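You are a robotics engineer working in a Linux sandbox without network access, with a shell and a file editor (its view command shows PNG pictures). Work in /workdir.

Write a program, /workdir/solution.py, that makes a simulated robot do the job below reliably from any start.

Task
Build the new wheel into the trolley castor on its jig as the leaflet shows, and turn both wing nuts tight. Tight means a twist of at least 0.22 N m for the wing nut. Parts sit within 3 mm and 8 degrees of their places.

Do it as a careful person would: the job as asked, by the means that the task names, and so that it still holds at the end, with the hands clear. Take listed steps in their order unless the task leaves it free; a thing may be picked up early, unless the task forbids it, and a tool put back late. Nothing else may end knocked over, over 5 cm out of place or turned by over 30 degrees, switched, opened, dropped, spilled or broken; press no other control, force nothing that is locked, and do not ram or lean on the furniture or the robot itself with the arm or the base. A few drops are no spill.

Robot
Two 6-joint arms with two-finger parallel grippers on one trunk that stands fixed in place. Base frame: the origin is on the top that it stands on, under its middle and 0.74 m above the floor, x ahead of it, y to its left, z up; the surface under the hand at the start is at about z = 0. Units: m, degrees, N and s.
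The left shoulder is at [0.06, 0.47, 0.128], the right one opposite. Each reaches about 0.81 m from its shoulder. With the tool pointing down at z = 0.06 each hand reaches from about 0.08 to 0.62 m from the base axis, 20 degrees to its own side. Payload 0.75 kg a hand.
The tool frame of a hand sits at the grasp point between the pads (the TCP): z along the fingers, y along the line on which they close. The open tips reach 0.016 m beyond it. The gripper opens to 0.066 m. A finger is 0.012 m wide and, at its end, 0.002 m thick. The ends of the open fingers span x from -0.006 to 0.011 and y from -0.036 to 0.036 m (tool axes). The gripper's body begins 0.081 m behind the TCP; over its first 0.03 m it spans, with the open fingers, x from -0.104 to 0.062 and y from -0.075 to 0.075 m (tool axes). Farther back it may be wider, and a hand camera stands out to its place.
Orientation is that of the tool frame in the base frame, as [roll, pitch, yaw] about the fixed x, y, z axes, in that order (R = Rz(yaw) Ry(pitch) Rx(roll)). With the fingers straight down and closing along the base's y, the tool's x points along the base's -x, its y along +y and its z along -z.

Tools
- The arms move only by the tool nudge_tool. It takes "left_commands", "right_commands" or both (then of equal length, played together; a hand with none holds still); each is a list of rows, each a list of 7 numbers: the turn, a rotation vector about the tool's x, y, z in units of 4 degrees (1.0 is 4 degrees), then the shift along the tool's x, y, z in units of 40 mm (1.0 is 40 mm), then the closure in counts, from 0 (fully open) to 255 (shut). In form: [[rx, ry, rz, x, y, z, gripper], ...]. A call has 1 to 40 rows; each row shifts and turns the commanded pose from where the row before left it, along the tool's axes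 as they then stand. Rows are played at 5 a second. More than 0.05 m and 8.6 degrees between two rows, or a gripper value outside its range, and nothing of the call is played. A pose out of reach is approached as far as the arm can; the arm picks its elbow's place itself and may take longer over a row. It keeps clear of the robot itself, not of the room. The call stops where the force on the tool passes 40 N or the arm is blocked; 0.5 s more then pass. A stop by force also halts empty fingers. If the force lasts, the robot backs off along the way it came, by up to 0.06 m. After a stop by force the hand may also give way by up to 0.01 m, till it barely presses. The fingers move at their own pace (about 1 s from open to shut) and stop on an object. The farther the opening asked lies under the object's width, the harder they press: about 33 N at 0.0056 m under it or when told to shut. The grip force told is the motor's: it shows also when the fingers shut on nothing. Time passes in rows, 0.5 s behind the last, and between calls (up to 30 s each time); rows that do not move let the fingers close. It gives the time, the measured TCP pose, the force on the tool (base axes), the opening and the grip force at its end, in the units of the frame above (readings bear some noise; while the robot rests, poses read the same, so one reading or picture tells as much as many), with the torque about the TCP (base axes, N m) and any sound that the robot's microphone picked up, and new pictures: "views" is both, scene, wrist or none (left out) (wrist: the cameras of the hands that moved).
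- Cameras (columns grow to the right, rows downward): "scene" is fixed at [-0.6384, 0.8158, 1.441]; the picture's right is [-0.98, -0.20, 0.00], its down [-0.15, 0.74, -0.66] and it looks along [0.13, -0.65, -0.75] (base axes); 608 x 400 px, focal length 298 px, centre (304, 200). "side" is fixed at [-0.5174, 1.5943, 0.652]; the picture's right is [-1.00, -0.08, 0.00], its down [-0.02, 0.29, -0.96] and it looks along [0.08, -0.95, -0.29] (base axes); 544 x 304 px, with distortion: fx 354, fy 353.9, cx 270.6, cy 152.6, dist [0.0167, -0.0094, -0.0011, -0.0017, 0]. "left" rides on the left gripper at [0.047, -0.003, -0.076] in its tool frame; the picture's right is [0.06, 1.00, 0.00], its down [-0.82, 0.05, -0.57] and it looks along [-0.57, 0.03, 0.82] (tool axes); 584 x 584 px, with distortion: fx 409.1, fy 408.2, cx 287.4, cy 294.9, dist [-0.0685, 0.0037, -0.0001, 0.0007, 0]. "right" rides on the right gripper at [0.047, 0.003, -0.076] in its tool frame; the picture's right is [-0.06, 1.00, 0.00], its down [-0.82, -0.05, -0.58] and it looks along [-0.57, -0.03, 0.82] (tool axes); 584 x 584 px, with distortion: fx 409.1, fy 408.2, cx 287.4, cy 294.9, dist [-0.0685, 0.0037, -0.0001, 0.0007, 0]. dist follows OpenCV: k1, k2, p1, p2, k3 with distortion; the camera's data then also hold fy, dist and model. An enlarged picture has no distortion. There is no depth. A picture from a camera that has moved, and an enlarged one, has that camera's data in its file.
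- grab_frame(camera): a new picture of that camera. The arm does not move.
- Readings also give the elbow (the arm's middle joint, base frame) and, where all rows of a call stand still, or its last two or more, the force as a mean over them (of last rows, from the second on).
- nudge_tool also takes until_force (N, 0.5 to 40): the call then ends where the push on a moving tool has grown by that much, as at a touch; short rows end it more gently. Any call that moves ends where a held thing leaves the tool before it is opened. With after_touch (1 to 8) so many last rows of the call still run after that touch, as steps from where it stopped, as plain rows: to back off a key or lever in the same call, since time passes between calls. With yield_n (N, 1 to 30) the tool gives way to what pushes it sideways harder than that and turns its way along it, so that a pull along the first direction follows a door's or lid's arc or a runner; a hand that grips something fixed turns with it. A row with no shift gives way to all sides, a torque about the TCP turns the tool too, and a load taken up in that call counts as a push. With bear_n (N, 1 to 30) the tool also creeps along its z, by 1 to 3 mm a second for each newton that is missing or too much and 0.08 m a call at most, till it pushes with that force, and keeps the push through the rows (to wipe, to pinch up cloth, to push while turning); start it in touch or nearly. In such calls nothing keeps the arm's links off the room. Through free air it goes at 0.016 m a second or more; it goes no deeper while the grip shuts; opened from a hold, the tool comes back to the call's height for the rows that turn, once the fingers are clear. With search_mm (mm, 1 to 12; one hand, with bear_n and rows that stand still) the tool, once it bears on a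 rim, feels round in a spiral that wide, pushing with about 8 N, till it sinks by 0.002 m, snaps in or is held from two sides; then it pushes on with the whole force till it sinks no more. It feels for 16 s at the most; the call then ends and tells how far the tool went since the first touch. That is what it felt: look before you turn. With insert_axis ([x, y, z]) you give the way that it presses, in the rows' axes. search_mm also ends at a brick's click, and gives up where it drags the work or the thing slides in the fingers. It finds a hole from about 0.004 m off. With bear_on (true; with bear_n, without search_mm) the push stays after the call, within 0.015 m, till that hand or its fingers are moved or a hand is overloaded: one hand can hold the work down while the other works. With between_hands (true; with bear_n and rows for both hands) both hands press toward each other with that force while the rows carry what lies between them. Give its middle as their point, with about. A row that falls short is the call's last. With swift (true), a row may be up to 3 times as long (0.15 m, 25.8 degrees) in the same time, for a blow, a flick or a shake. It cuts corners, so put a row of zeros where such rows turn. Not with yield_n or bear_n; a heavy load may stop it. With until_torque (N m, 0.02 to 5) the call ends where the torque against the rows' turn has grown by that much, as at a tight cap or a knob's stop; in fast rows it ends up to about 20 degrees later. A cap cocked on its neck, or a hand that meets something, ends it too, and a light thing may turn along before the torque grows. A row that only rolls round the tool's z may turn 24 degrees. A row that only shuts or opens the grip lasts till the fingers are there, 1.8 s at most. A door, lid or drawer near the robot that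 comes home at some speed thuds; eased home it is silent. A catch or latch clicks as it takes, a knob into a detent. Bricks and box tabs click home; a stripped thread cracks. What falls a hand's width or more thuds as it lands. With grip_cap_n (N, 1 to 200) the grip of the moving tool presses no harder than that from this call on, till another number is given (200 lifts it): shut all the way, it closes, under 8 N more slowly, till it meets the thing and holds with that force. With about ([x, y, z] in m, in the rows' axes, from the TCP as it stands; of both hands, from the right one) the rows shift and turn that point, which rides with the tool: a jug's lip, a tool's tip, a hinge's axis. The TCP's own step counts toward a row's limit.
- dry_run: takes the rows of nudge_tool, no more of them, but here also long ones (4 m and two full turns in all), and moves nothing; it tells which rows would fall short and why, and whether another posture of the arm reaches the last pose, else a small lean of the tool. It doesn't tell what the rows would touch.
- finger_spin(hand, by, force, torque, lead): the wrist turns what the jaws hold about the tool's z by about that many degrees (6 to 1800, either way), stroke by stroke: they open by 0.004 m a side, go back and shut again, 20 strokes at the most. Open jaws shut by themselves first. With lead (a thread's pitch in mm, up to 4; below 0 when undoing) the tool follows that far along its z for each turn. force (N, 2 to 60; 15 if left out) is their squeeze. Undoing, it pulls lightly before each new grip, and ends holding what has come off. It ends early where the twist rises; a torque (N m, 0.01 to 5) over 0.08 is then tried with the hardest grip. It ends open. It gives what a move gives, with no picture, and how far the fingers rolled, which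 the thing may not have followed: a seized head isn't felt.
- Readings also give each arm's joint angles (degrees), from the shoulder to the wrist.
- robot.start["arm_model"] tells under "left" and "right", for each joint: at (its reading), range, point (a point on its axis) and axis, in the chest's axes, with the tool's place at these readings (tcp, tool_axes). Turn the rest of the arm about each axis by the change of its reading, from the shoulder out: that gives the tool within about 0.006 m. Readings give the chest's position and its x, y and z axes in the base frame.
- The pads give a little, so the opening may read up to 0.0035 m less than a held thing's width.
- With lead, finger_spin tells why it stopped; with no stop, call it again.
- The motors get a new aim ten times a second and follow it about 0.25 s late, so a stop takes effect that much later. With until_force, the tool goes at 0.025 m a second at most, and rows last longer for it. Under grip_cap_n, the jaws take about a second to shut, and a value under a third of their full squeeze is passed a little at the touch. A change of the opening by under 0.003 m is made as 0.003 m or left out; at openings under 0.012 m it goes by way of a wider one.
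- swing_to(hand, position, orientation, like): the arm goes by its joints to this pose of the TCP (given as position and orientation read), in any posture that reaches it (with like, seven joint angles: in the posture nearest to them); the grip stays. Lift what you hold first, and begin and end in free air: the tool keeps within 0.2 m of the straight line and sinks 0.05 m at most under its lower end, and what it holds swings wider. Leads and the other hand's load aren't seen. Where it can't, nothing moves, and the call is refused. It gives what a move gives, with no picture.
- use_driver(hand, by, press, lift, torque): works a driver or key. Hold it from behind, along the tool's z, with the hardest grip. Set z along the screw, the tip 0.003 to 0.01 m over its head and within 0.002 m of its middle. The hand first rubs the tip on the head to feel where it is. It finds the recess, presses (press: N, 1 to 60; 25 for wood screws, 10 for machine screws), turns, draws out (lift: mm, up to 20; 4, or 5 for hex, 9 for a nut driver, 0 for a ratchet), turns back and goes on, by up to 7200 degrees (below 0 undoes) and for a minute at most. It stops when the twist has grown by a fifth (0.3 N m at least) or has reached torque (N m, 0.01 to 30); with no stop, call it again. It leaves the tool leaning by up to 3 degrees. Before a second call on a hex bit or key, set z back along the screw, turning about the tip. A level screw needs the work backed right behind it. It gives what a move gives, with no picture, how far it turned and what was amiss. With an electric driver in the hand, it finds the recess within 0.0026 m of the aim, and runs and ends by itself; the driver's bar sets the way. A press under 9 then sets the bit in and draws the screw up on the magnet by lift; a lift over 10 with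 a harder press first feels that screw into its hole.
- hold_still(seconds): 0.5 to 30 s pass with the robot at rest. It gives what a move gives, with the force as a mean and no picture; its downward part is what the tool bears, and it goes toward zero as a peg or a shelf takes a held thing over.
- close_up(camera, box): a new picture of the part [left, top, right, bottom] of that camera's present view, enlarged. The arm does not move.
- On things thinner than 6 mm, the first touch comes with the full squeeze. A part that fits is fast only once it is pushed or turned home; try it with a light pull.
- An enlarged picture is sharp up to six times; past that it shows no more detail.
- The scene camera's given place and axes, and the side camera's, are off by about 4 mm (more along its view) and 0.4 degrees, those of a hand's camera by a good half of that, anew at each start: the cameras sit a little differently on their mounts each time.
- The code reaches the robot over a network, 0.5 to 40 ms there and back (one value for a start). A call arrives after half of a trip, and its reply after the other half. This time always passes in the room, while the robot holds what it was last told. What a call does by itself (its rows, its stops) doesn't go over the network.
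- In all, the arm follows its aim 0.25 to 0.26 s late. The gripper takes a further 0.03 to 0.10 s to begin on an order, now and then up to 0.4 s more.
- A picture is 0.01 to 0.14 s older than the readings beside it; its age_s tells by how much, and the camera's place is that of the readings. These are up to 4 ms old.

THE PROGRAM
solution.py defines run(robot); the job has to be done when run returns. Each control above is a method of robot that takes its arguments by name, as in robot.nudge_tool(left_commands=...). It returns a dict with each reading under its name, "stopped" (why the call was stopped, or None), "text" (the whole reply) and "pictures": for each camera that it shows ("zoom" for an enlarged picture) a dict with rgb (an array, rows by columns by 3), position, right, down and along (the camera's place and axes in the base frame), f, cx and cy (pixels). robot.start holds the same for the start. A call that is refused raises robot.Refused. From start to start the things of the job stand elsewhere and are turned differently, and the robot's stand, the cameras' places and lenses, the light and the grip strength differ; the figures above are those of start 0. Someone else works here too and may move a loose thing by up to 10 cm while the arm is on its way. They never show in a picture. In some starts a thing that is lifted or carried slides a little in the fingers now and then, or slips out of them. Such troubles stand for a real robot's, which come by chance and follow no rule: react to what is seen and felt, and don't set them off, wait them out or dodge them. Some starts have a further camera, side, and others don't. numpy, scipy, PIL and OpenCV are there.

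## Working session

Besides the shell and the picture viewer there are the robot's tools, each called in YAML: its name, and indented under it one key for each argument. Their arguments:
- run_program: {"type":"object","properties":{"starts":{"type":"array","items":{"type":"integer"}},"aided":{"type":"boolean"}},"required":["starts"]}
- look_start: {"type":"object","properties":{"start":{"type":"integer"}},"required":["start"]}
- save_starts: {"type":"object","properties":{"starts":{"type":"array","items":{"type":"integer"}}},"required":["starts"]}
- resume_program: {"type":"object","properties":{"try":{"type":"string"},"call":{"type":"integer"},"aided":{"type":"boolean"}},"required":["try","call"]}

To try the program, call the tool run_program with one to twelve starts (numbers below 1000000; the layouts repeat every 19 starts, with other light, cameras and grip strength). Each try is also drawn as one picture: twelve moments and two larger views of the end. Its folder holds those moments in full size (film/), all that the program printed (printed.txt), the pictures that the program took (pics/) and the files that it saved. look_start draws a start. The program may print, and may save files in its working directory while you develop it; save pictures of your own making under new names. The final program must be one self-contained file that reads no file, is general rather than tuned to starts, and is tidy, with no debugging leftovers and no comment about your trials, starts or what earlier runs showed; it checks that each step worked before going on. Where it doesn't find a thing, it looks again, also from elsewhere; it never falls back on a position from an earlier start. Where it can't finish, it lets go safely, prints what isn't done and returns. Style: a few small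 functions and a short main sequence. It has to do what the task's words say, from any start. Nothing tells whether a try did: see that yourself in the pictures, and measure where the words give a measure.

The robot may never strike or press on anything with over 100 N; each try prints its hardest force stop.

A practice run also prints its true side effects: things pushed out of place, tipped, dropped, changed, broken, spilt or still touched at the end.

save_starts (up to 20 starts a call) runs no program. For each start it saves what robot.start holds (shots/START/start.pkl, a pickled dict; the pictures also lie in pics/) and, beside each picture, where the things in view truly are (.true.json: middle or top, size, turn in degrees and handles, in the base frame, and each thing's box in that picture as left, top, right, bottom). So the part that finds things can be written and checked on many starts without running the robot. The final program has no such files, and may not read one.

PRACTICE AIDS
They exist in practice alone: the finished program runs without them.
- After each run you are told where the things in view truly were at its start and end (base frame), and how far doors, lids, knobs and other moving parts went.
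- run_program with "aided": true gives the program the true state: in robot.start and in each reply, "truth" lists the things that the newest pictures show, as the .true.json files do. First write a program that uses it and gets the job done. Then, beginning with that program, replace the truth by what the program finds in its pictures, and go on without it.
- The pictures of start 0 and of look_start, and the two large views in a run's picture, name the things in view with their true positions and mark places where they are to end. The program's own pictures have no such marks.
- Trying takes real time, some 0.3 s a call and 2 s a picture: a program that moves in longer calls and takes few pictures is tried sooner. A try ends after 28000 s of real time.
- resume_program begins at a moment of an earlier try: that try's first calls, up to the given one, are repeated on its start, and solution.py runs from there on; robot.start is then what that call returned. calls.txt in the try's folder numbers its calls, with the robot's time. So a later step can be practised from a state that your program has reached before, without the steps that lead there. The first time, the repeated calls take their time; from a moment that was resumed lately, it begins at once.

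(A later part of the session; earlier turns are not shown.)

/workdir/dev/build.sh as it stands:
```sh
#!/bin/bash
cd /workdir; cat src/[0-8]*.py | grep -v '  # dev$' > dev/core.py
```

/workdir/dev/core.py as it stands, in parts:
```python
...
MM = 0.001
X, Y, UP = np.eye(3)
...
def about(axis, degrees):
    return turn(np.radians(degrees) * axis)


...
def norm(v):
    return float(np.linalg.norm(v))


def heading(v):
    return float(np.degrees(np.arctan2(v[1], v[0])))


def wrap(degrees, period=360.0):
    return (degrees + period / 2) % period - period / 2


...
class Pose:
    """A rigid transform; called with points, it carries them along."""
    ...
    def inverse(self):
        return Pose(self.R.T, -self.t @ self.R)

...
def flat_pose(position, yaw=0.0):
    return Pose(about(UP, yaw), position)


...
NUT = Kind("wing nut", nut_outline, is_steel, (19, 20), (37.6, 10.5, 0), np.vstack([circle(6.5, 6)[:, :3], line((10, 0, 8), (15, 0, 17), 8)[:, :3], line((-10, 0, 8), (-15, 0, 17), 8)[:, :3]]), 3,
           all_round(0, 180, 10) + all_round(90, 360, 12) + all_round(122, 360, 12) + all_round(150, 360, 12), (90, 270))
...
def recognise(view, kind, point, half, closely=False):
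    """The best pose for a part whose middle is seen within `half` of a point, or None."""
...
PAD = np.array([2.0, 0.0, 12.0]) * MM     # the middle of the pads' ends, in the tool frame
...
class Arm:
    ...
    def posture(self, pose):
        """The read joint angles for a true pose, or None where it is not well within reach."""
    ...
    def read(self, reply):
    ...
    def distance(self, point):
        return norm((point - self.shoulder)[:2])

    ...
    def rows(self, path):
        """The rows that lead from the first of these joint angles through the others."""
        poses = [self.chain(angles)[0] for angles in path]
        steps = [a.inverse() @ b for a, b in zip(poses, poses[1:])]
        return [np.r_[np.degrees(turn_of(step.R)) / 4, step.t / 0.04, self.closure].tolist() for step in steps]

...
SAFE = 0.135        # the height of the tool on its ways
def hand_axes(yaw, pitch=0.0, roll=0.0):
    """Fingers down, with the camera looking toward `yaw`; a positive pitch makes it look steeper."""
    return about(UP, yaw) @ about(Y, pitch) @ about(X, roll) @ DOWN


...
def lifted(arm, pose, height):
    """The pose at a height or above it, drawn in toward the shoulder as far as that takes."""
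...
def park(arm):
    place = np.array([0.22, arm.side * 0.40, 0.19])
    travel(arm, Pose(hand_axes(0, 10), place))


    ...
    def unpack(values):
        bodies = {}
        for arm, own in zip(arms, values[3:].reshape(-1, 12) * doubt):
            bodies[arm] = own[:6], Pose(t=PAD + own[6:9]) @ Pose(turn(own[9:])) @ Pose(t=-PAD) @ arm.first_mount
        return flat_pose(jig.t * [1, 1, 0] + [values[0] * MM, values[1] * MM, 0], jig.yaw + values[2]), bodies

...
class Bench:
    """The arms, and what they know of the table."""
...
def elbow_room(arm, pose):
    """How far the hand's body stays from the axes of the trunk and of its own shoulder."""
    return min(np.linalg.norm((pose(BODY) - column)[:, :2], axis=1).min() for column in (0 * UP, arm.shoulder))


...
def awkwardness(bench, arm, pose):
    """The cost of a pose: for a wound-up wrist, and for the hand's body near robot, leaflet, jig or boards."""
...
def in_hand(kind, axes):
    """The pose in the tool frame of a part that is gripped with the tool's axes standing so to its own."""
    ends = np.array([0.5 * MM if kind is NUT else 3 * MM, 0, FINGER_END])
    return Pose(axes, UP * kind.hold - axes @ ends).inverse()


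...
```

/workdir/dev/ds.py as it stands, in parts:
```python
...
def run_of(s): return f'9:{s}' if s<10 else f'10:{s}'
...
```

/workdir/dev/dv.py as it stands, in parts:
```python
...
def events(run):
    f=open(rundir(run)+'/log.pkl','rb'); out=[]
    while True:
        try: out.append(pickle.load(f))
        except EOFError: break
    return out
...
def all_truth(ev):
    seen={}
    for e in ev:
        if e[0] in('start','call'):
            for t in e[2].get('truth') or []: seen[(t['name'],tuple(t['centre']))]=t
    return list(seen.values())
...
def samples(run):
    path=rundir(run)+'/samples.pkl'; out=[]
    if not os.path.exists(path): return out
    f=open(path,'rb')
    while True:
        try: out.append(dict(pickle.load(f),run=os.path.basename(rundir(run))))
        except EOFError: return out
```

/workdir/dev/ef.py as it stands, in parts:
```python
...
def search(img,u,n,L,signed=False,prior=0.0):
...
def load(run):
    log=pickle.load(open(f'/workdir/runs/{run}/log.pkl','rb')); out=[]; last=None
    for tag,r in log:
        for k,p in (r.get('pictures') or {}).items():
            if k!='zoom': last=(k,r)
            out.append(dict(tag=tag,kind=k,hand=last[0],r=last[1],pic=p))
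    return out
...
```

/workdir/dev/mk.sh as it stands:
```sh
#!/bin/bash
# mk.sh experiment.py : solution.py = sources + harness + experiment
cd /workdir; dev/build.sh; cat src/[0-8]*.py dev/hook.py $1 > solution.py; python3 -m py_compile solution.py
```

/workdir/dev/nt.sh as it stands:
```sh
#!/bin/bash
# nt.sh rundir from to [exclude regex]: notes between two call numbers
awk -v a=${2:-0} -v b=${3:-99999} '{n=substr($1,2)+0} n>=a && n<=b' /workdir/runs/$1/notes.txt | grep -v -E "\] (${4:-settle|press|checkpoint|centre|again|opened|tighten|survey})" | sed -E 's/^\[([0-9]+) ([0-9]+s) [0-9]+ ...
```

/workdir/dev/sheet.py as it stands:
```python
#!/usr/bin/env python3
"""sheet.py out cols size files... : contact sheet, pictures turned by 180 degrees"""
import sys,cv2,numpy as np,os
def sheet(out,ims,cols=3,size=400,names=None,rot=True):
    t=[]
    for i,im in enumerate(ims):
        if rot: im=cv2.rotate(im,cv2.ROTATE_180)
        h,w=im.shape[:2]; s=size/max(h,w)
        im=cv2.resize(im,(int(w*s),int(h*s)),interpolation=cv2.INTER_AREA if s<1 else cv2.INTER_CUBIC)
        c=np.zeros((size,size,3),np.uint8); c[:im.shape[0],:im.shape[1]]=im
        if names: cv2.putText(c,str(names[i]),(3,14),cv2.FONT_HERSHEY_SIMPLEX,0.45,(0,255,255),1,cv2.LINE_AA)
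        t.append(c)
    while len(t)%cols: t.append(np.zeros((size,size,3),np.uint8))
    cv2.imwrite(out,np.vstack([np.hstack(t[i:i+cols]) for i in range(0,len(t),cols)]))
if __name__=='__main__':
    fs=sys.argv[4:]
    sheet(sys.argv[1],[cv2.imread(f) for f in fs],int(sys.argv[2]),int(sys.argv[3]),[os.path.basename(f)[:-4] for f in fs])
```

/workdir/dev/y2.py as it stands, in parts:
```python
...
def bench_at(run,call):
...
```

run_program:
  starts: [47,29,55,40,56,24,26,32,34,35]
  aided: true

```text
start 47: the program ran to its end; ended at 1464 s after 1176 calls; force stops 0; side effects: none; picture: runs/027_start47/film.png
truly, at the start (base frame, m): castor fork middle [0.228, -0.007, 0.041], turned -86.0 degrees; thread guard middle [0.189, 0.271, 0.019], turned 95.0 degrees; thread guard middle [0.197, 0.182, 0.019], turned 95.0 degrees; ball bearing middle [0.288, 0.169, 0.02], turned 95.0 degrees; brass spacer middle [0.321, 0.229, 0.014], turned -168.0 degrees; new trolley wheel middle [0.309, -0.217, 0.027], turned 94.0 degrees; fork side plate middle [0.312, -0.337, 0.026], turned 4.0 degrees; flat washer middle [0.216, -0.183, 0.017], turned 94.0 degrees; flat washer middle [0.22, -0.238, 0.017], turned 94.0 degrees; wing nut middle [0.196, -0.267, 0.013], turned 152.0 degrees; castor leaflet middle [0.485, 0.01, 0.133], turned -89.0 degrees; hub parts board middle [0.238, 0.23, 0.01], turned -85.0 degrees; wheel board middle [0.283, -0.274, 0.01], turned -86.0 degrees
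truly, at the end (base frame, m): castor fork middle [0.228, -0.007, 0.041], turned -86.0 degrees; thread guard middle [0.224, 0.053, 0.059], turned 23.0 degrees; thread guard middle [0.224, 0.053, 0.027], turned 43.0 degrees; ball bearing middle [0.224, 0.052, 0.033], turned 94.0 degrees; ball bearing middle [0.223, 0.053, 0.053], turned 59.0 degrees; brass spacer middle [0.224, 0.053, 0.043], turned -142.0 degrees; new trolley wheel middle [0.224, 0.053, 0.043], turned 83.0 degrees; fork side plate middle [0.227, 0.02, 0.069], turned -86.0 degrees; flat washer middle [0.229, -0.017, 0.067], turned 99.0 degrees; flat washer middle [0.224, 0.052, 0.066], turned 114.0 degrees; wing nut middle [0.224, 0.053, 0.077], turned -146.0 degrees; wing nut middle [0.229, -0.017, 0.078], turned 124.0 degrees; wheel board middle [0.282, -0.274, 0.01], turned -86.0 degrees; hub parts board middle [0.238, 0.231, 0.01], turned -85.0 degrees
Trying again: the wing nut could not be got into the right grip
Trying again: the wing nut could not be got into the right grip
The castor is built and both wing nuts are tight.

start 29: the program ran to its end; ended at 1447 s after 1082 calls; force stops 0; side effects: none; picture: runs/027_start29/film.png
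truly, at the start (base frame, m): castor fork middle [0.237, -0.085, 0.041], turned -177.0 degrees; thread guard middle [0.198, 0.283, 0.019], turned 97.0 degrees; thread guard middle [0.208, 0.193, 0.019], turned 97.0 degrees; ball bearing middle [0.3, 0.184, 0.02], turned 97.0 degrees; new trolley wheel middle [0.315, -0.216, 0.027], turned 94.0 degrees; fork side plate middle [0.319, -0.336, 0.026], turned 4.0 degrees; castor leaflet middle [0.502, 0.032, 0.133], turned -86.0 degrees; wheel board middle [0.289, -0.273, 0.01], turned -86.0 degrees; hub parts board middle [0.248, 0.243, 0.01], turned -83.0 degrees
truly, at the end (base frame, m): castor fork middle [0.237, -0.085, 0.041], turned -177.0 degrees; thread guard middle [0.296, -0.082, 0.059], turned 169.0 degrees; thread guard middle [0.297, -0.082, 0.027], turned 104.0 degrees; ball bearing middle [0.297, -0.082, 0.052], turned 175.0 degrees; new trolley wheel middle [0.297, -0.082, 0.043], turned -24.0 degrees; fork side plate middle [0.264, -0.083, 0.069], turned -177.0 degrees; flat washer middle [0.227, -0.085, 0.067], turned 53.0 degrees; wing nut middle [0.227, -0.085, 0.078], turned 104.0 degrees; wheel board middle [0.289, -0.273, 0.01], turned -86.0 degrees; hub parts board middle [0.247, 0.243, 0.01], turned -83.0 degrees
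Trying again: the pin was not seen
The castor is built and both wing nuts are tight.

start 55: the program ran to its end; ended at 1328 s after 995 calls; force stops 3, the hardest at 55 N; side effects: none; picture: runs/027_start55/film.png
truly, at the start (base frame, m): castor fork middle [0.152, 0.046, 0.041], turned 83.0 degrees; thread guard middle [0.171, 0.324, 0.019], turned 91.0 degrees; thread guard middle [0.172, 0.234, 0.019], turned 91.0 degrees; ball bearing middle [0.261, 0.345, 0.02], turned 91.0 degrees; ball bearing middle [0.262, 0.215, 0.02], turned 91.0 degrees; brass spacer middle [0.312, 0.294, 0.007], turned -92.0 degrees; new trolley wheel middle [0.256, -0.185, 0.027], turned 91.0 degrees; fork side plate middle [0.252, -0.305, 0.026], turned 1.0 degrees; castor leaflet middle [0.458, 0.022, 0.133], turned -89.0 degrees; hub parts board middle [0.216, 0.28, 0.01], turned -89.0 degrees; wheel board middle [0.227, -0.24, 0.01], turned -89.0 degrees
truly, at the end (base frame, m): castor fork middle [0.152, 0.046, 0.041], turned 83.0 degrees; thread guard middle [0.144, -0.013, 0.059], turned -22.0 degrees; thread guard middle [0.144, -0.014, 0.027], turned -21.0 degrees; new trolley wheel middle [0.144, -0.014, 0.043], turned 67.0 degrees; fork side plate middle [0.149, 0.019, 0.069], turned 83.0 degrees; flat washer middle [0.153, 0.056, 0.067], turned 88.0 degrees; flat washer middle [0.144, -0.014, 0.066], turned 117.0 degrees; wing nut middle [0.153, 0.056, 0.078], turned -86.0 degrees; wing nut middle [0.144, -0.013, 0.077], turned 113.0 degrees; hub parts board middle [0.214, 0.282, 0.01], turned -89.0 degrees; wheel board middle [0.227, -0.24, 0.01], turned -89.0 degrees; castor leaflet middle [0.458, 0.022, 0.133], turned -89.0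 degrees
Trying again: the brass spacer did not come up in the fingers
Trying again: the wing nut did not come up in the fingers
The castor is built and both wing nuts are tight.

start 40: the program ran to its end; ended at 1205 s after 926 calls; force stops 0; side effects: none; picture: runs/027_start40/film.png
truly, at the start (base frame, m): castor fork middle [0.21, 0.028, 0.041], turned 77.0 degrees; thread guard middle [0.179, 0.308, 0.019], turned 96.0 degrees; thread guard middle [0.188, 0.219, 0.019], turned 96.0 degrees; ball bearing middle [0.279, 0.208, 0.02], turned 96.0 degrees; new trolley wheel middle [0.31, -0.191, 0.027], turned 96.0 degrees; fork side plate middle [0.317, -0.311, 0.026], turned 6.0 degrees; castor leaflet middle [0.486, 0.029, 0.133], turned -86.0 degrees; wheel board middle [0.286, -0.249, 0.01], turned -84.0 degrees; hub parts board middle [0.228, 0.268, 0.01], turned -84.0 degrees
truly, at the end (base frame, m): castor fork middle [0.21, 0.028, 0.041], turned 77.0 degrees; thread guard middle [0.196, -0.03, 0.059], turned 8.0 degrees; thread guard middle [0.197, -0.031, 0.027], turned -10.0 degrees; new trolley wheel middle [0.197, -0.03, 0.043], turned 37.0 degrees; fork side plate middle [0.204, 0.002, 0.069], turned 76.0 degrees; flat washer middle [0.213, 0.038, 0.067], turned 97.0 degrees; flat washer middle [0.197, -0.03, 0.066], turned 112.0 degrees; wing nut middle [0.213, 0.038, 0.078], turned -64.0 degrees; wing nut middle [0.196, -0.03, 0.077], turned 167.0 degrees; hub parts board middle [0.227, 0.27, 0.01], turned -84.0 degrees; wheel board middle [0.286, -0.249, 0.01], turned -84.0 degrees
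The castor is built and both wing nuts are tight.

start 56: the program ran to its end; ended at 1190 s after 943 calls; force stops 1, the hardest at 45 N; side effects: none; picture: runs/027_start56/film.png
truly, at the start (base frame, m): castor fork middle [0.252, 0.021, 0.041], turned 29.0 degrees; thread guard middle [0.239, 0.327, 0.019], turned 96.0 degrees; thread guard middle [0.249, 0.238, 0.019], turned 96.0 degrees; ball bearing middle [0.327, 0.357, 0.02], turned 96.0 degrees; ball bearing middle [0.341, 0.227, 0.02], turned 96.0 degrees; brass spacer middle [0.321, 0.262, 0.014], turned 10.0 degrees; new trolley wheel middle [0.272, -0.192, 0.025], turned 8.0 degrees; fork side plate middle [0.294, -0.301, 0.026], turned -2.0 degrees; wheel board middle [0.272, -0.235, 0.01], turned -92.0 degrees; hub parts board middle [0.289, 0.287, 0.01], turned -84.0 degrees; castor leaflet middle [0.502, 0.021, 0.133], turned -92.0 degrees
truly, at the end (base frame, m): castor fork middle [0.252, 0.021, 0.041], turned 29.0 degrees; thread guard middle [0.2, -0.009, 0.027], turned -7.0 degrees; thread guard middle [0.2, -0.008, 0.059], turned -26.0 degrees; new trolley wheel middle [0.2, -0.009, 0.043], turned -7.0 degrees; fork side plate middle [0.228, 0.007, 0.069], turned 28.0 degrees; flat washer middle [0.261, 0.026, 0.067], turned 77.0 degrees; flat washer middle [0.2, -0.008, 0.066], turned 85.0 degrees; wing nut middle [0.261, 0.026, 0.078], turned 103.0 degrees; wing nut middle [0.199, -0.008, 0.077], turned -16.0 degrees; hub parts board middle [0.288, 0.288, 0.01], turned -84.0 degrees; wheel board middle [0.271, -0.235, 0.01], turned -92.0 degrees
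The castor is built and both wing nuts are tight.

start 24: the program ran to its end; ended at 1169 s after 863 calls; force stops 0; side effects: none; picture: runs/027_start24/film.png
truly, at the start (base frame, m): castor fork middle [0.209, 0.03, 0.041], turned -138.0 degrees; thread guard middle [0.163, 0.288, 0.019], turned 95.0 degrees; thread guard middle [0.171, 0.198, 0.019], turned 95.0 degrees; brass spacer middle [0.299, 0.178, 0.014], turned -91.0 degrees; new trolley wheel middle [0.287, -0.213, 0.027], turned 95.0 degrees; fork side plate middle [0.293, -0.333, 0.026], turned 5.0 degrees; castor leaflet middle [0.456, 0.047, 0.133], turned -89.0 degrees; wheel board middle [0.262, -0.271, 0.01], turned -85.0 degrees; hub parts board middle [0.212, 0.247, 0.01], turned -85.0 degrees
truly, at the end (base frame, m): castor fork middle [0.209, 0.03, 0.041], turned -138.0 degrees; thread guard middle [0.253, 0.071, 0.059], turned 123.0 degrees; thread guard middle [0.253, 0.071, 0.027], turned 122.0 degrees; new trolley wheel middle [0.254, 0.07, 0.043], turned 106.0 degrees; fork side plate middle [0.229, 0.049, 0.069], turned -138.0 degrees; flat washer middle [0.202, 0.024, 0.067], turned 78.0 degrees; flat washer middle [0.254, 0.07, 0.066], turned 31.0 degrees; wing nut middle [0.254, 0.071, 0.077], turned 27.0 degrees; wing nut middle [0.202, 0.024, 0.078], turned -50.0 degrees; wheel board middle [0.262, -0.271, 0.01], turned -85.0 degrees; hub parts board middle [0.211, 0.247, 0.01], turned -85.0 degrees; castor leaflet middle [0.456, 0.047, 0.133], turned -89.0 degrees; wire basket middle [0.309, 0.451, -0.23], turned -85.0 degrees
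The castor is built and both wing nuts are tight.

start 26: the program ran to its end; ended at 927 s after 892 calls; force stops 0; side effects: none; picture: runs/027_start26/film.png
truly, at the start (base frame, m): castor fork middle [0.283, -0.022, 0.041], turned -5.0 degrees; thread guard middle [0.255, 0.337, 0.019], turned 87.0 degrees; thread guard middle [0.251, 0.247, 0.019], turned 87.0 degrees; ball bearing middle [0.346, 0.352, 0.02], turned 87.0 degrees; ball bearing middle [0.34, 0.222, 0.02], turned 87.0 degrees; brass spacer middle [0.378, 0.333, 0.014], turned -27.0 degrees; new trolley wheel middle [0.311, -0.177, 0.027], turned 87.0 degrees; fork side plate middle [0.3, -0.296, 0.026], turned -3.0 degrees; flat washer middle [0.22, -0.187, 0.017], turned 87.0 degrees; wing nut middle [0.163, -0.215, 0.01], turned -170.0 degrees; castor leaflet middle [0.519, 0.055, 0.133], turned -92.0 degrees; wheel board middle [0.278, -0.23, 0.01], turned -93.0 degrees; hub parts board middle [0.298, 0.289, 0.01], turned -93.0 degrees
truly, at the end (base frame, m): castor fork middle [0.283, -0.022, 0.041], turned -5.0 degrees; thread guard middle [0.223, -0.017, 0.027], turned 117.0 degrees; thread guard middle [0.223, -0.016, 0.059], turned 114.0 degrees; ball bearing middle [0.223, -0.017, 0.033], turned -128.0 degrees; brass spacer middle [0.223, -0.016, 0.043], turned 49.0 degrees; new trolley wheel middle [0.223, -0.017, 0.043], turned -38.0 degrees; fork side plate middle [0.255, -0.02, 0.068], turned -4.0 degrees; wing nut middle [0.138, -0.335, 0.01], turned -93.0 degrees; hub parts board middle [0.297, 0.29, 0.01], turned -93.0 degrees; wheel board middle [0.278, -0.23, 0.01], turned -93.0 degrees
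Trying again: the wing nut is out of reach
Trying again: the wing nut is out of reach
Trying again: the wing nut is out of reach
Trying again: the wing nut is out of reach
Trying again: the wing nut is out of reach
Trying again: the wing nut is out of reach
Trying again: the wing nut is out of reach
Trying again: the wing nut is out of reach
Trying again: the wing nut is out of reach
Trying again: the wing nut is out of reach
Stopped: the wing nut could not be built in. Not built in: wing nut

start 32: the program ran to its end; ended at 825 s after 645 calls; force stops 1, the hardest at 43 N; side effects: none; picture: runs/027_start32/film.png
truly, at the start (base frame, m): castor fork middle [0.224, -0.002, 0.041], turned -22.0 degrees; thread guard middle [0.217, 0.308, 0.019], turned 88.0 degrees; thread guard middle [0.214, 0.218, 0.019], turned 88.0 degrees; ball bearing middle [0.303, 0.195, 0.02], turned 88.0 degrees; brass spacer middle [0.356, 0.299, 0.007], turned 87.0 degrees; new trolley wheel middle [0.297, -0.191, 0.027], turned 91.0 degrees; fork side plate middle [0.293, -0.311, 0.026], turned 1.0 degrees; castor leaflet middle [0.478, 0.062, 0.133], turned -92.0 degrees; wheel board middle [0.267, -0.247, 0.01], turned -89.0 degrees; hub parts board middle [0.26, 0.262, 0.01], turned -92.0 degrees
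truly, at the end (base frame, m): castor fork middle [0.224, -0.002, 0.041], turned -22.0 degrees; thread guard middle [0.169, 0.021, 0.027], turned 99.0 degrees; thread guard middle [0.169, 0.021, 0.059], turned 100.0 degrees; ball bearing middle [0.169, 0.021, 0.033], turned -145.0 degrees; ball bearing middle [0.169, 0.021, 0.052], turned 139.0 degrees; new trolley wheel middle [0.169, 0.021, 0.043], turned 37.0 degrees; fork side plate middle [0.199, 0.009, 0.068], turned -22.0 degrees; flat washer middle [0.202, -0.155, 0.017], turned 101.0 degrees; flat washer middle [0.168, 0.021, 0.066], turned 112.0 degrees; wing nut middle [0.123, -0.345, 0.01], turned -11.0 degrees; wing nut middle [0.156, -0.156, 0.007], turned 70.0 degrees; hub parts board middle [0.259, 0.262, 0.01], turned -92.0 degrees; wheel board middle [0.267, -0.247, 0.01], turned -89.0 degrees; castor leaflet middle [0.478, 0.062, 0.133], turned -92.0 degrees
Trying again: the washer did not come up in the fingers
Trying again: the washer is no longer where it was
Trying again: the washer is no longer where it was
Trying again: the washer is no longer where it was
Trying again: the washer is no longer where it was
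Trying again: the washer is no longer where it was
Trying again: the washer is no longer where it was
Trying again: the washer is no longer where it was
Trying again: the washer is no longer where it was
Trying again: the washer is no longer where it was
Stopped: the washer could not be built in. Not built in: washer, wing nut, wing nut

start 34: the program ran to its end; ended at 1170 s after 844 calls; force stops 0; side effects: none; picture: runs/027_start34/film.png
truly, at the start (base frame, m): castor fork middle [0.276, 0.016, 0.041], turned -59.0 degrees; thread guard middle [0.274, 0.316, 0.019], turned 85.0 degrees; thread guard middle [0.265, 0.227, 0.019], turned 85.0 degrees; ball bearing middle [0.365, 0.328, 0.02], turned 85.0 degrees; ball bearing middle [0.353, 0.198, 0.02], turned 85.0 degrees; brass spacer middle [0.326, 0.342, 0.014], turned -74.0 degrees; new trolley wheel middle [0.302, -0.196, 0.027], turned 84.0 degrees; fork side plate middle [0.286, -0.315, 0.026], turned -6.0 degrees; castor leaflet middle [0.511, -0.029, 0.133], turned -97.0 degrees; wheel board middle [0.267, -0.248, 0.01], turned -96.0 degrees; hub parts board middle [0.314, 0.267, 0.01], turned -95.0 degrees
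truly, at the end (base frame, m): castor fork middle [0.276, 0.016, 0.041], turned -59.0 degrees; thread guard middle [0.246, 0.067, 0.059], turned -6.0 degrees; thread guard middle [0.246, 0.067, 0.027], turned 76.0 degrees; new trolley wheel middle [0.245, 0.067, 0.043], turned 144.0 degrees; fork side plate middle [0.262, 0.04, 0.069], turned -60.0 degrees; flat washer middle [0.211, -0.146, 0.017], turned 81.0 degrees; flat washer middle [0.246, 0.068, 0.066], turned 98.0 degrees; wing nut middle [0.111, -0.307, 0.01], turned 77.0 degrees; wing nut middle [0.176, -0.159, 0.014], turned 156.0 degrees; wheel board middle [0.266, -0.248, 0.01], turned -95.0 degrees; hub parts board middle [0.313, 0.268, 0.01], turned -96.0 degrees; small bathroom cleaner bottle middle [0.326, 0.465, -0.229], turned 174.0 degrees
Trying again: the washer did not come up in the fingers
Trying again: the washer did not come up in the fingers
Trying again: the washer is no longer where it was
Trying again: no washer was found
Trying again: the washer is no longer where it was
Trying again: no washer was found
Trying again: no washer was found
Trying again: the washer is no longer where it was
Trying again: no washer was found
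Trying again: the washer is no longer where it was
Stopped: the washer could not be built in. Not built in: washer, wing nut, wing nut

start 35: the program ran to its end; ended at 1130 s after 854 calls; force stops 0; side effects: none; picture: runs/027_start35/film.png
truly, at the start (base frame, m): castor fork middle [0.267, -0.001, 0.041], turned -15.0 degrees; thread guard middle [0.229, 0.336, 0.019], turned 91.0 degrees; thread guard middle [0.23, 0.246, 0.019], turned 91.0 degrees; ball bearing middle [0.319, 0.357, 0.02], turned 91.0 degrees; ball bearing middle [0.32, 0.227, 0.02], turned 91.0 degrees; brass spacer middle [0.378, 0.298, 0.007], turned -88.0 degrees; new trolley wheel middle [0.314, -0.173, 0.027], turned 91.0 degrees; fork side plate middle [0.31, -0.293, 0.026], turned 1.0 degrees; wing nut middle [0.172, -0.224, 0.01], turned 170.0 degrees; castor leaflet middle [0.515, 0.061, 0.133], turned -89.0 degrees; wheel board middle [0.284, -0.228, 0.01], turned -89.0 degrees; hub parts board middle [0.275, 0.292, 0.01], turned -89.0 degrees
truly, at the end (base frame, m): castor fork middle [0.267, -0.002, 0.041], turned -15.0 degrees; thread guard middle [0.209, 0.014, 0.059], turned 102.0 degrees; thread guard middle [0.209, 0.014, 0.027], turned 88.0 degrees; ball bearing middle [0.209, 0.014, 0.033], turned -138.0 degrees; ball bearing middle [0.209, 0.014, 0.052], turned -150.0 degrees; new trolley wheel middle [0.209, 0.014, 0.043], turned -60.0 degrees; fork side plate middle [0.241, 0.005, 0.069], turned -16.0 degrees; flat washer middle [0.277, -0.005, 0.067], turned 33.0 degrees; flat washer middle [0.209, 0.014, 0.066], turned -43.0 degrees; wing nut middle [0.209, 0.014, 0.077], turned 164.0 degrees; wing nut middle [0.277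, -0.004, 0.078], turned 100.0 degrees; hub parts board middle [0.274, 0.292, 0.01], turned -89.0 degrees; wheel board middle [0.284, -0.229, 0.01], turned -89.0 degrees
The castor is built and both wing nuts are tight.
```

```bash
cd /workdir && for s in 26 32 34; do echo == $s; n=$(grep -m1 TROUBLE runs/027_start$s/notes.txt | sed 's/^\[\([0-9]*\).*/\1/'); dev/nt.sh 027_start$s $((n-22)) $((n+25)) 'centre|tighten|survey|stroke' | cut -c1-150 | head -24; done
```

```text
== 26
632 inspect nut n062 at=[139.6,-331.8,1.9] tilt=0.6 sup=0.87/109
650 TROUBLE why=the nut is out of reach at=[139.68,-331.65,82.46]
653 jig shift=[1.64,1.16,1.17,0.44,1.25,-0.25] at=[285.8,-18.1,1.2] tilt=1.3 sup=0.74/81
658 inspect nut n064 at=[139.7,-331.6,2.1] tilt=0.5 sup=0.87/109
== 32
455 settle miss=[0.19,0.3,-6.79,0.2,-0.2,-0.0] force=[-1.3,-4.6,1.4]
456 settle miss=[0.22,0.94,1.78,1.19,-0.36,-0.01] force=[-0.6,-5.5,-0.4]
457 opened force=[-0.4,-2.4,0.1] z=82.85
460 placed washer n046 high=-0.17 at=[163.2,23.8,64.8] tilt=2.7 sup=0.97/62
460 ===== washer 
460 checkpoint step=8
464 inspect washer n047 at=[191.1,-173.5,-12.5] tilt=0.4 sup=0.63/50
464 grip arm=right ready=True lean=0.0
468 free washer n048 at=[189.0,-169.6,-3.5] tilt=0.0 sup=0.65/51
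468 again shift=[-2.08,3.89,8.92,0.0,-0.0,0.01] support=0.65
469 settle miss=[-5.04,2.91,-14.72,-1.35,0.96,0.23] force=[2.2,-1.9,8.8]
470 settle miss=[-5.07,2.84,-14.75,-2.11,0.65,0.2] force=[0.9,-11.1,32.4]
471 STOPPED why=stopped in row 1 (right hand): the force on the tool passed its limit at 43 N (the readings are from after the stop); t
471 settle miss=[-5.25,3.55,-15.06,-2.19,-0.04,0.4] force=[-0.7,-2.0,1.7]
472 settle miss=[-3.68,2.18,-14.87,-1.89,0.96,0.01] force=[1.1,-2.0,1.9]
473 settle miss=[0.75,-0.52,-14.93,-2.49,0.18,-0.21] force=[1.6,-1.5,6.0]
474 settle miss=[0.88,-0.84,-15.02,-2.58,0.15,-0.12] force=[1.0,-0.2,1.5]
475 gripped opening=2.8 force=27.6
476 opened force=[-0.4,0.6,0.6] z=25.89
477 TROUBLE why=the washer did not come up in the fingers at=[188.96,-168.78,37.12]
491 inspect washer n054 at=[198.4,-151.2,16.5] tilt=25.2 sup=0.78/62
491 grip arm=right ready=True lean=0.0
495 free washer n055 at=[199.1,-150.0,11.5] tilt=25.2 sup=0.32/23
495 TROUBLE why=the washer is no longer where it was at=[205.92,-145.12,48.0]
== 34
435 settle miss=[-0.07,0.5,-3.3,-0.1,-0.18,0.26] force=[-1.2,-3.8,-0.3]
436 settle miss=[-0.03,1.07,0.49,0.51,-0.32,0.26] force=[-3.8,-11.7,-1.6]
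437 press left=0.8 miss=[-0.93,-0.76,-0.0,-0.31,0.06,0.07] force=[2.0,5.2,12.3]
438 eased miss=[-1.55,-2.75,-0.1,-0.96,0.34,-0.13] force=[-1.5,-4.4,-0.3]
439 risen miss=[-2.31,-3.77,-27.3,-1.53,0.57,-0.08] force=[-3.2,-11.8,-1.8]
439 ===== washer 
439 checkpoint step=8
447 inspect washer n050 at=[216.9,-147.9,15.9] tilt=0.7 sup=0.99/78
447 grip arm=right ready=True lean=0.0
449 free washer n051 at=[216.2,-149.1,19.4] tilt=5.1 sup=0.89/70
449 again shift=[-0.74,-1.17,3.47,-2.49,4.46,0.06] support=0.89
450 settle miss=[0.18,-0.38,-12.44,-1.84,0.58,0.27] force=[-2.0,-4.2,-0.2]
451 settle miss=[-0.88,0.44,-8.58,-1.42,0.32,-0.33] force=[-1.8,-3.9,0.4]
452 settle miss=[-1.15,0.1,-6.3,-1.11,0.26,0.16] force=[-0.7,-1.9,0.9]
453 settle miss=[0.68,-0.05,-2.06,-0.8,-0.39,0.2] force=[-0.1,-2.2,0.3]
454 settle miss=[0.16,0.2,0.53,-0.61,-0.27,0.28] force=[-1.8,-2.6,1.5]
455 gripped opening=9.3 force=32.7
456 opened force=[1.1,1.5,0.9] z=33.05
457 TROUBLE why=the washer did not come up in the fingers at=[218.23,-145.4,60.28]
465 inspect washer n054
480 inspect washer n060 at=[109.2,-307.6,13.2] tilt=0.6 sup=0.42/33
```

```bash
cd /workdir && cat dev/ns.sh; python3 - <<'E'
import cv2,glob,numpy as np
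fs=[glob.glob(f'runs/027_start{s}/{n}*')[0] for s,n in [(32,'n047'),(32,'n048'),(32,'n054'),(32,'n055'),(34,'n050'),(34,'n051'),(34,'n054'),(26,'n062')]]
ims=[cv2.resize(cv2.imread(f),(400,400),interpolation=cv2.INTER_AREA) for f in fs]
cv2.imwrite('pics/a.png',np.vstack([np.hstack(ims[:4]),np.hstack(ims[4:])]))
E
```

```text
#!/bin/bash
# ns.sh rundir cols size patterns... : contact sheet of note pictures
d=$1; c=$2; s=$3; shift 3; fs=""; for p in "$@"; do fs="$fs $(ls /workdir/runs/$d/$p*.jpg)"; done
python3 /workdir/dev/sheet.py /workdir/pics/a.png $c $s $fs
```

View /workdir/pics/a.png

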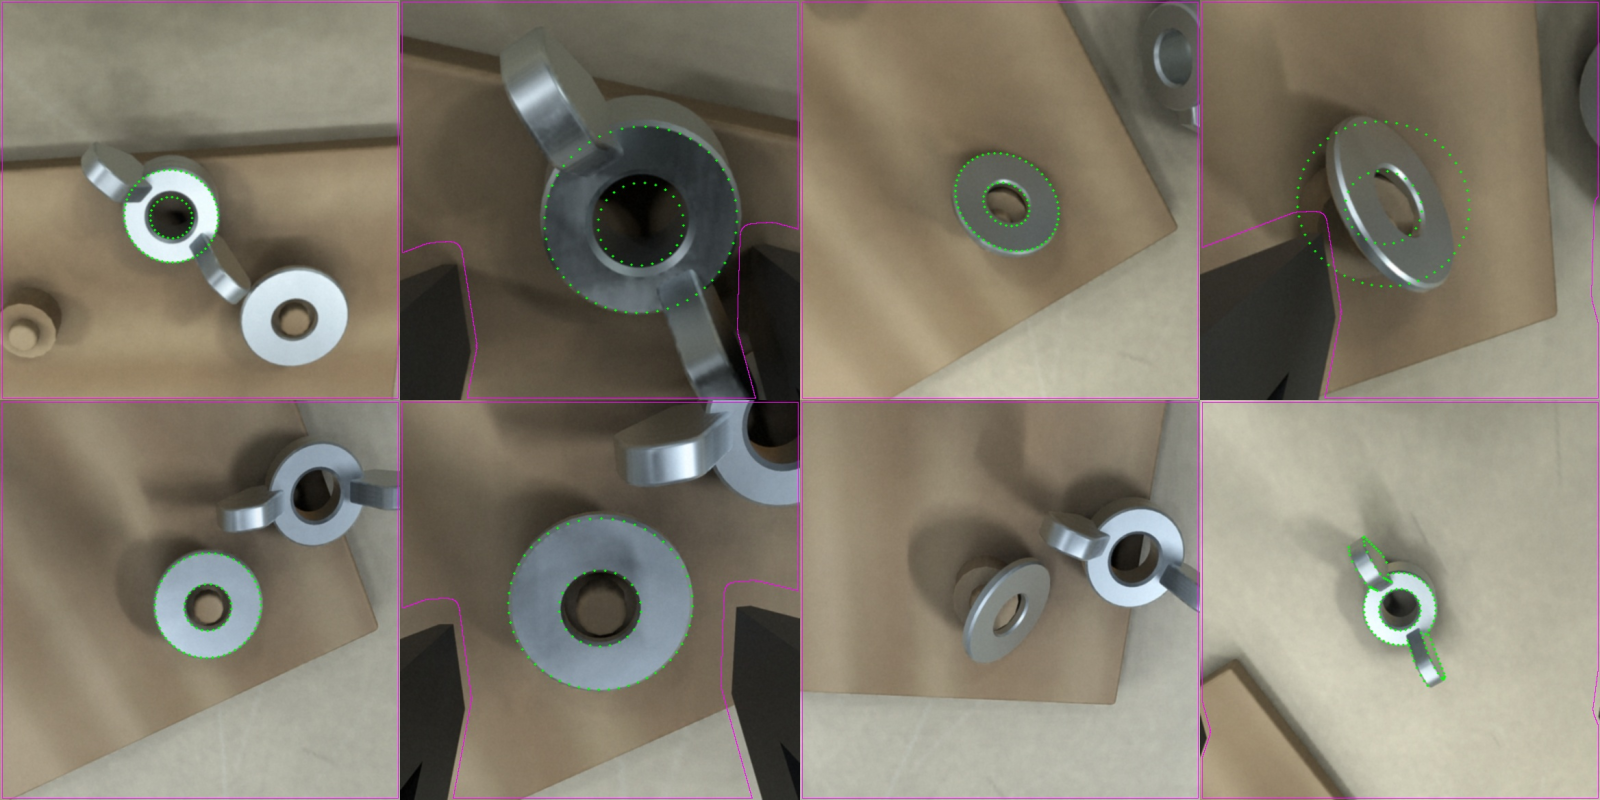

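```bash
cd /workdir/dev && cat > y7.py <<'E'
from y2 import *
b,calls=bench_at('27:26',632); arm=b.arms[1]
print(np.degrees(arm.limits).round().tolist())
s=[s for s in samples('27:26') if s['note']==62][0]; v=unpack(s['view']); part=recognise(v,NUT,s['point'],18*MM,closely=True); part=flat_pose(part.t,part.yaw)
for yaw in (90,270):
  for pitch in (0,-15,15,-30,30):
    pose=part@in_hand(NUT,hand_axes(yaw,pitch)).inverse(); a=arm.posture(pose)
    print(yaw,pitch,a if a is None else np.degrees(a).round(),round(elbow_room(arm,pose),3),round(awkwardness(b,arm,pose),2))
for e in calls[632:650]: print(e[2]['text'][:150])
E
python3 y7.py; cd ..; python3 - <<'E'
import glob,re,collections,numpy as np
d=collections.defaultdict(list); z=collections.defaultdict(list)
for f in glob.glob('runs/024*/notes.txt')+glob.glob('runs/027*/notes.txt'):
    L=open(f).read().split('\n'); kind=None
    for i,l in enumerate(L):
        m=re.search(r'\] inspect (.*?) n\d+ at=\[(.*?)\] tilt=(\S+) sup=(\S+)/',l)
        if m and ' grip ' in L[i+1]: d[m[1]].append(int(float(m[4])*100)); kind=m[1]
        m=re.search(r'again +shift=\[(.*?)\]',l)
        if m: z[kind].append(eval(m[1])[2])
for k in d: print(k,sorted(d[k])[:16],len(d[k]),'dz',np.percentile(z[k],[0,10,50,90,100]).round(1))
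E
```

```text
[[-175.0, 175.0], [-104.0, 70.0], [2.0, 178.0], [-175.0, 175.0], [-105.0, 126.0], [-175.0, 175.0]]
90 0 [  61.  -24.  156.   -2.   48. -118.] 0.082 1.73
90 -15 [  46.  -15.  151.   12.   56. -142.] 0.099 1.01
90 15 [ 81. -26. 159. -22.  47. -84.] 0.071 2.12
90 -30 [  36.   -4.  145.   18.   65. -156.] 0.119 1.14
90 30 [102. -20. 161. -39.  54. -51.] 0.067 2.24
270 0 [ 60. -24. 156.  -2.  48.  61.] 0.082 1.23
270 -15 [ 81. -26. 159. -22.  47.  96.] 0.071 2.2
270 15 [ 45. -15. 151.  12.  56.  38.] 0.099 0.11
270 -30 [101. -20. 161. -39.  54. 129.] 0.067 2.87
270 30 [ 36.  -4. 145.  18.  65.  24.] 0.12 0.06
right hand would fall short: row 6 (row 6: the arm would meet the robot's body; short by 0.065 m and 0.0 degrees; no clear posture reaches the last po
right hand would fall short: row 6 (row 6: the arm would meet the robot's body; short by 0.062 m and 0.0 degrees; no clear posture reaches the last po
right hand would fall short: row 6 (row 6: the arm would meet the robot's body; short by 0.065 m and 0.0 degrees; no clear posture reaches the last po
right hand would fall short: row 6 (row 6: the arm would meet the robot's body; short by 0.065 m and 0.0 degrees; no clear posture reaches the last po
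right hand would fall short: row 6 (row 6: the arm would meet the robot's body; short by 0.062 m and 0.0 degrees; no clear posture reaches the last po
right hand would fall short: row 6 (row 6: the arm would meet the robot's body; short by 0.062 m and 0.0 degrees; no clear posture reaches the last po
right hand would fall short: row 6 (row 6: the arm would meet the robot's body; short by 0.065 m and 0.0 degrees; no clear posture reaches the last po
right hand would fall short: row 6 (row 6: the arm would meet the robot's body; short by 0.062 m and 0.0 degrees; no clear posture reaches the last po
right hand would fall short: row 6 (row 6: the arm would meet the robot's body; short by 0.061 m and 0.0 degrees; no clear posture reaches the last po
right hand would fall short: row 6 (row 6: the arm would meet the robot's body; short by 0.064 m and 0.0 degrees; no clear posture reaches the last po
right hand would fall short: row 6 (row 6: the arm would meet the robot's body; short by 0.062 m and 0.0 degrees; no clear posture reaches the last po
right hand would fall short: row 6 (row 6: the arm would meet the robot's body; short by 0.061 m and 0.0 degrees; no clear posture reaches the last po
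right hand would fall short: row 6 (row 6: the arm would meet the robot's body; short by 0.063 m and 0.0 degrees; no clear posture reaches the last po
right hand would fall short: row 6 (row 6: the arm would meet the robot's body; short by 0.063 m and 0.0 degrees; no clear posture reaches the last po
right hand would fall short: row 6 (row 6: the arm would meet the robot's body; short by 0.053 m and 0.0 degrees; no clear posture reaches the last po
right hand would fall short: row 6 (row 6: the arm would meet the robot's body; short by 0.056 m and 0.0 degrees; no clear posture reaches the last po
right hand would fall short: row 6 (row 6: the arm would meet the robot's body; short by 0.066 m and 0.0 degrees; no clear posture reaches the last po
right hand would fall short: row 6 (row 6: the arm would meet the robot's body; short by 0.066 m and 0.0 degrees; no clear posture reaches the last po
thread guard [78, 81, 81, 81, 81, 81, 81, 81, 81, 82, 82, 82, 82, 82, 83, 83] 42 dz [-0.7 -0.3  0.1  1.5  2.2]
bearing [84, 100, 100, 100, 100, 100, 100, 100, 100, 100, 100, 100, 100, 100, 100, 100] 43 dz [-0.4 -0.1  0.2  0.6  1.8]
brass spacer [79, 80, 81, 81, 82, 83, 85, 88, 88, 88, 89, 90, 91, 91, 92, 92] 28 dz [-4.5 -2.3  0.1  1.5  3.9]
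wheel [92, 92, 92, 93, 93, 93, 93, 94, 94, 94, 95, 95, 95, 95, 95, 95] 21 dz [-1.  -0.6 -0.4 -0.1  0.1]
side plate [85, 88, 89, 91, 91, 92, 92, 95, 95, 95, 96, 96, 96, 96, 97, 97] 23 dz [-1.2 -0.6 -0.2  0.6  1. ]
washer [62, 63, 63, 63, 76, 77, 77, 78, 80, 80, 81, 81, 81, 81, 82, 96] 55 dz [-1.2 -0.7 -0.2  1.3 11. ]
wing nut [62, 71, 72, 74, 74, 74, 74, 77, 77, 77, 78, 78, 79, 79, 79, 79] 75 dz [-2.8 -1.4 -0.4  0.4  2. ]
```

```bash
cd /workdir/dev && cat > y8.py <<'E'
from y2 import *
import re
b,calls=bench_at('27:26',632); arm=b.arms[1]
d=pickle.load(open(glob.glob('../runs/025*/dry.pkl')[0],'rb')); rows=[]
for R,t,q,text in d:
    p=Pose(R,t); r=arm.distance(t)
    if t[2]<0.03 and r<0.18: rows.append(('reach' in text[:25],round(r,3),round(heading(t-arm.shoulder)),round(elbow_room(arm,p),3),np.degrees(q).round().astype(int).tolist()))
for r in sorted(rows): print(*r)
for e in calls[632:650:2]: print(e[2]['text'][140:300])
print(np.round(calls[640][1][1]['right_commands'],2))
E
python3 y8.py
```

```text
False 0.12 83 0.058 [83, -32, 162, 0, 50, -11]
False 0.121 88 0.056 [88, -32, 162, 0, 50, 50]
False 0.122 63 0.087 [74, -15, 153, -8, 60, -16]
False 0.122 94 0.06 [95, -32, 162, 0, 50, -16]
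False 0.122 96 0.095 [134, 5, 148, -23, 72, 166]
False 0.123 109 0.05 [109, -31, 162, 0, 49, -57]
False 0.124 56 0.09 [89, -2, 150, -21, 67, -18]
False 0.125 43 0.065 [43, -31, 161, 0, 49, -20]
False 0.125 83 0.08 [47, -4, 152, 24, 66, 20]
False 0.126 51 0.063 [9, -7, 155, 28, 64, 24]
False 0.127 34 0.057 [9, -20, 158, 18, 56, 41]
False 0.127 66 0.057 [66, -30, 161, 0, 49, -88]
False 0.128 38 0.064 [38, -30, 161, 0, 49, 138]
False 0.128 83 0.053 [83, -30, 161, 0, 49, -60]
False 0.128 93 0.069 [94, -30, 161, 0, 49, -24]
False 0.129 11 0.066 [11, -30, 161, 0, 49, -133]
False 0.129 12 0.105 [40, -1, 147, -19, 69, -17]
False 0.129 48 0.058 [48, -29, 161, 0, 49, -88]
False 0.13 51 0.101 [87, 5, 146, -24, 72, 165]
False 0.131 41 0.107 [68, 0, 147, -19, 69, -17]
False 0.131 44 0.069 [44, -29, 161, 0, 48, 136]
False 0.132 101 0.073 [101, -29, 160, 0, 48, -25]
False 0.133 13 0.064 [36, -19, 156, -18, 55, -41]
False 0.133 69 0.089 [49, -12, 152, 15, 60, -154]
False 0.137 80 0.061 [111, -19, 158, -25, 55, 134]
False 0.138 15 0.09 [-3, -11, 151, 14, 60, -156]
False 0.138 19 0.054 [52, -25, 162, -29, 51, 123]
False 0.138 34 0.053 [93, -4, 160, -41, 63, 159]
False 0.138 97 0.052 [69, -27, 162, 25, 49, 67]
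False 0.139 50 0.05 [77, -32, 165, -26, 46, -84]
False 0.14 64 0.126 [48, 4, 141, 12, 72, 11]
False 0.14 104 0.089 [87, -10, 150, 14, 61, -157]
False 0.141 51 0.086 [51, -26, 159, 0, 47, -31]
False 0.141 54 0.071 [95, -6, 154, -32, 63, -27]
False 0.141 94 0.06 [121, -25, 161, -25, 50, -63]
False 0.142 106 0.056 [73, -24, 162, 30, 50, -121]
False 0.144 52 0.097 [34, -10, 150, 15, 60, -155]
False 0.144 65 0.066 [65, -26, 159, 0, 47, -65]
False 0.147 13 0.073 [13, -25, 158, 0, 47, 95]
False 0.151 20 0.072 [20, -24, 157, 0, 46, -72]
False 0.151 89 0.073 [89, -24, 157, 0, 46, 115]
False 0.152 48 0.076 [-1, 0, 154, 39, 65, -158]
False 0.153 63 0.087 [64, -23, 157, 0, 46, -47]
False 0.153 92 0.099 [92, -23, 157, 0, 46, -33]
False 0.153 94 0.084 [94, -23, 157, 0, 46, 51]
False 0.155 52 0.08 [52, -23, 157, 0, 46, 95]
False 0.155 69 0.099 [69, -23, 157, 0, 46, 29]
False 0.155 91 0.081 [91, -23, 157, 0, 46, 123]
False 0.156 67 0.078 [67, -23, 157, 0, 46, 62]
False 0.156 101 0.08 [101, -22, 156, 0, 46, 139]
False 0.157 33 0.121 [60, 2, 143, -22, 68, -20]
False 0.157 47 0.115 [76, 1, 145, -24, 68, -22]
False 0.158 28 0.1 [68, 5, 147, -33, 69, 160]
False 0.159 25 0.057 [84, -7, 164, -52, 59, 155]
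False 0.159 37 0.082 [37, -22, 156, 0, 46, -64]
False 0.16 10 0.081 [10, -22, 156, 0, 46, 70]
False 0.164 22 0.117 [37, -9, 147, -14, 58, -29]
False 0.164 53 0.09 [53, -21, 155, 0, 46, 123]
False 0.164 98 0.079 [98, -21, 155, 0, 46, 143]
False 0.166 53 0.108 [37, -10, 149, 16, 56, 34]
False 0.167 73 0.089 [73, -20, 155, 0, 45, -115]
False 0.167 99 0.094 [99, -20, 155, 0, 45, -125]
False 0.169 64 0.103 [64, -20, 154, 0, 45, 46]
False 0.169 97 0.085 [77, -27, 162, 27, 38, 99]
False 0.17 45 0.1 [45, -19, 154, 0, 45, 51]
False 0.17 93 0.112 [93, -19, 154, 0, 45, -38]
False 0.171 65 0.078 [38, -21, 160, 34, 44, -110]
False 0.173 110 0.089 [151, -8, 156, -43, 57, -36]
False 0.176 44 0.097 [44, -18, 153, 0, 45, 107]
False 0.177 44 0.101 [44, -18, 153, 0, 45, 83]
True 0.145 55 0.109 [52, -9, 148, 2, 60, 5]
True 0.153 59 0.1 [59, -23, 157, 0, 46, -36]
True 0.154 28 0.095 [40, -6, 146, -10, 62, 162]
True 0.156 56 0.094 [56, -22, 156, 0, 46, -11]
True 0.16 35 0.104 [21, -6, 145, 13, 61, -159]
True 0.164 63 0.102 [63, -21, 155, 0, 46, 4]
True 0.167 22 0.073 [22, -20, 155, 0, 45, -147]
True 0.167 91 0.053 [91, -20, 155, 0, 45, -163]
True 0.172 61 0.089 [61, -19, 154, 0, 45, 140]
True 0.173 105 0.13 [118, -7, 145, -13, 58, -27]
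True 0.175 76 0.098 [76, -18, 153, 0, 45, 61]
True 0.178 30 0.115 [30, -18, 153, 0, 45, 14]
True 0.179 56 0.11 [74, -10, 148, -20, 54, -43]
True 0.18 84 0.106 [84, -17, 152, 0, 45, -55]
he last pose from here; it does with the tool turned by [-30.0, 0.0, -1.0] degrees about the base axes)
he last pose from here; it does with the tool turned by [-30.0, 0.0, -1.0] degrees about the base axes)
he last pose from here; it does with the tool turned by [-30.0, 0.0, -1.0] degrees about the base axes)
he last pose from here; it does with the tool turned by [-29.0, 0.0, 7.0] degrees about the base axes)
he last pose from here; it does with the tool turned by [-29.0, 0.0, -8.0] degrees about the base axes)
he last pose from here; it does with the tool turned by [-13.0, 0.0, 7.0] degrees about the base axes)
he last pose from here; it does with the tool turned by [-26.0, 0.0, -16.0] degrees about the base axes)
he last pose from here; it does with the tool turned by [-8.0, -11.0, 7.0] degrees about the base axes)
he last pose from here)
[[ 0.03  0.    0.09 -0.01 -0.05 -1.31  0.  ]
 [ 0.94  0.09 -7.33  0.08  0.04  0.02  0.  ]
 [ 0.88  0.38 -7.31  0.03  0.04 -0.    0.  ]
 [ 0.73  0.65 -7.3  -0.    0.02 -0.02  0.  ]
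 [ 0.5   0.88 -7.27 -0.01 -0.02 -0.04  0.  ]
 [ 0.07 -0.11 -0.2  -0.81 -0.04  2.56  0.  ]]
```

```bash
cd /workdir && cat > exp/e10.py <<'E'


def run(robot):
    bench = Bench(robot)
    arm = bench.arms[1]
    park(arm)
    for r in (0.125, 0.14, 0.155):
        print("r", r)
        for pitch, roll, closure in [(p, 0, 150) for p in (-45, -30, -15, 0, 15, 30)] + [(0, 20, 150), (0, 0, 0), (15, 0, 0)]:
            line = ""
            for yaw in range(0, 360, 15):
                p = arm.shoulder * [1, 1, 0] + r * about(UP, 60)[:, 0] + UP * 0.004
                R = hand_axes(60 + yaw, pitch, roll)
                pose = Pose(R, p - R @ PAD)
                goal, above = arm.posture(pose), arm.posture(lifted(arm, pose, SAFE))
                if goal is None or above is None:
                    line += " "; continue
                arm.closure = closure
                text = robot.dry_run(right_commands=arm.rows([*np.linspace(arm.angles, above, 5), goal]))["text"]
                line += "O" if "meet" not in text else "." if "(row 5" in text else ","
            print(f"{pitch:4d}{roll:3d}{closure:4d} {line}")
E
dev/mk.sh exp/e10.py; cd dev; python3 - <<'E'
from ds import *
for s in range(19):
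    ts={}
    for t in all_truth(events(run_of(s))):
        if 'wing' in t['name']:
            v=np.array(t['centre'])-[0.06,-0.47,0]
            if norm(v[:2])<0.2: ts[round(norm(v[:2]),3)]=(round(wrap(t['yaw']-heading(v),180)),t['tilt'])
    print(s,ts,end='; ')
E
```

```text
0 {0.179: (40, 0)}; 1 {0.18: (2, 0)}; 2 {0.147: (69, 0), 0.182: (-31, 0)}; 3 {0.154: (-56, 0)}; 4 {}; 5 {0.163: (50, 0)}; 6 {0.182: (-1, 0)}; 7 {0.156: (27, 0)}; 8 {}; 9 {0.196: (-87, 0)}; 10 {0.162: (42, 121)}; 11 {}; 12 {0.163: (5, 0)}; 13 {0.14: (-74, 0)}; 14 {0.16: (68, 0)}; 15 {0.171: (4, 0)}; 16 {0.15: (65, 0)}; 17 {0.167: (23, 121)}; 18 {}; 
```

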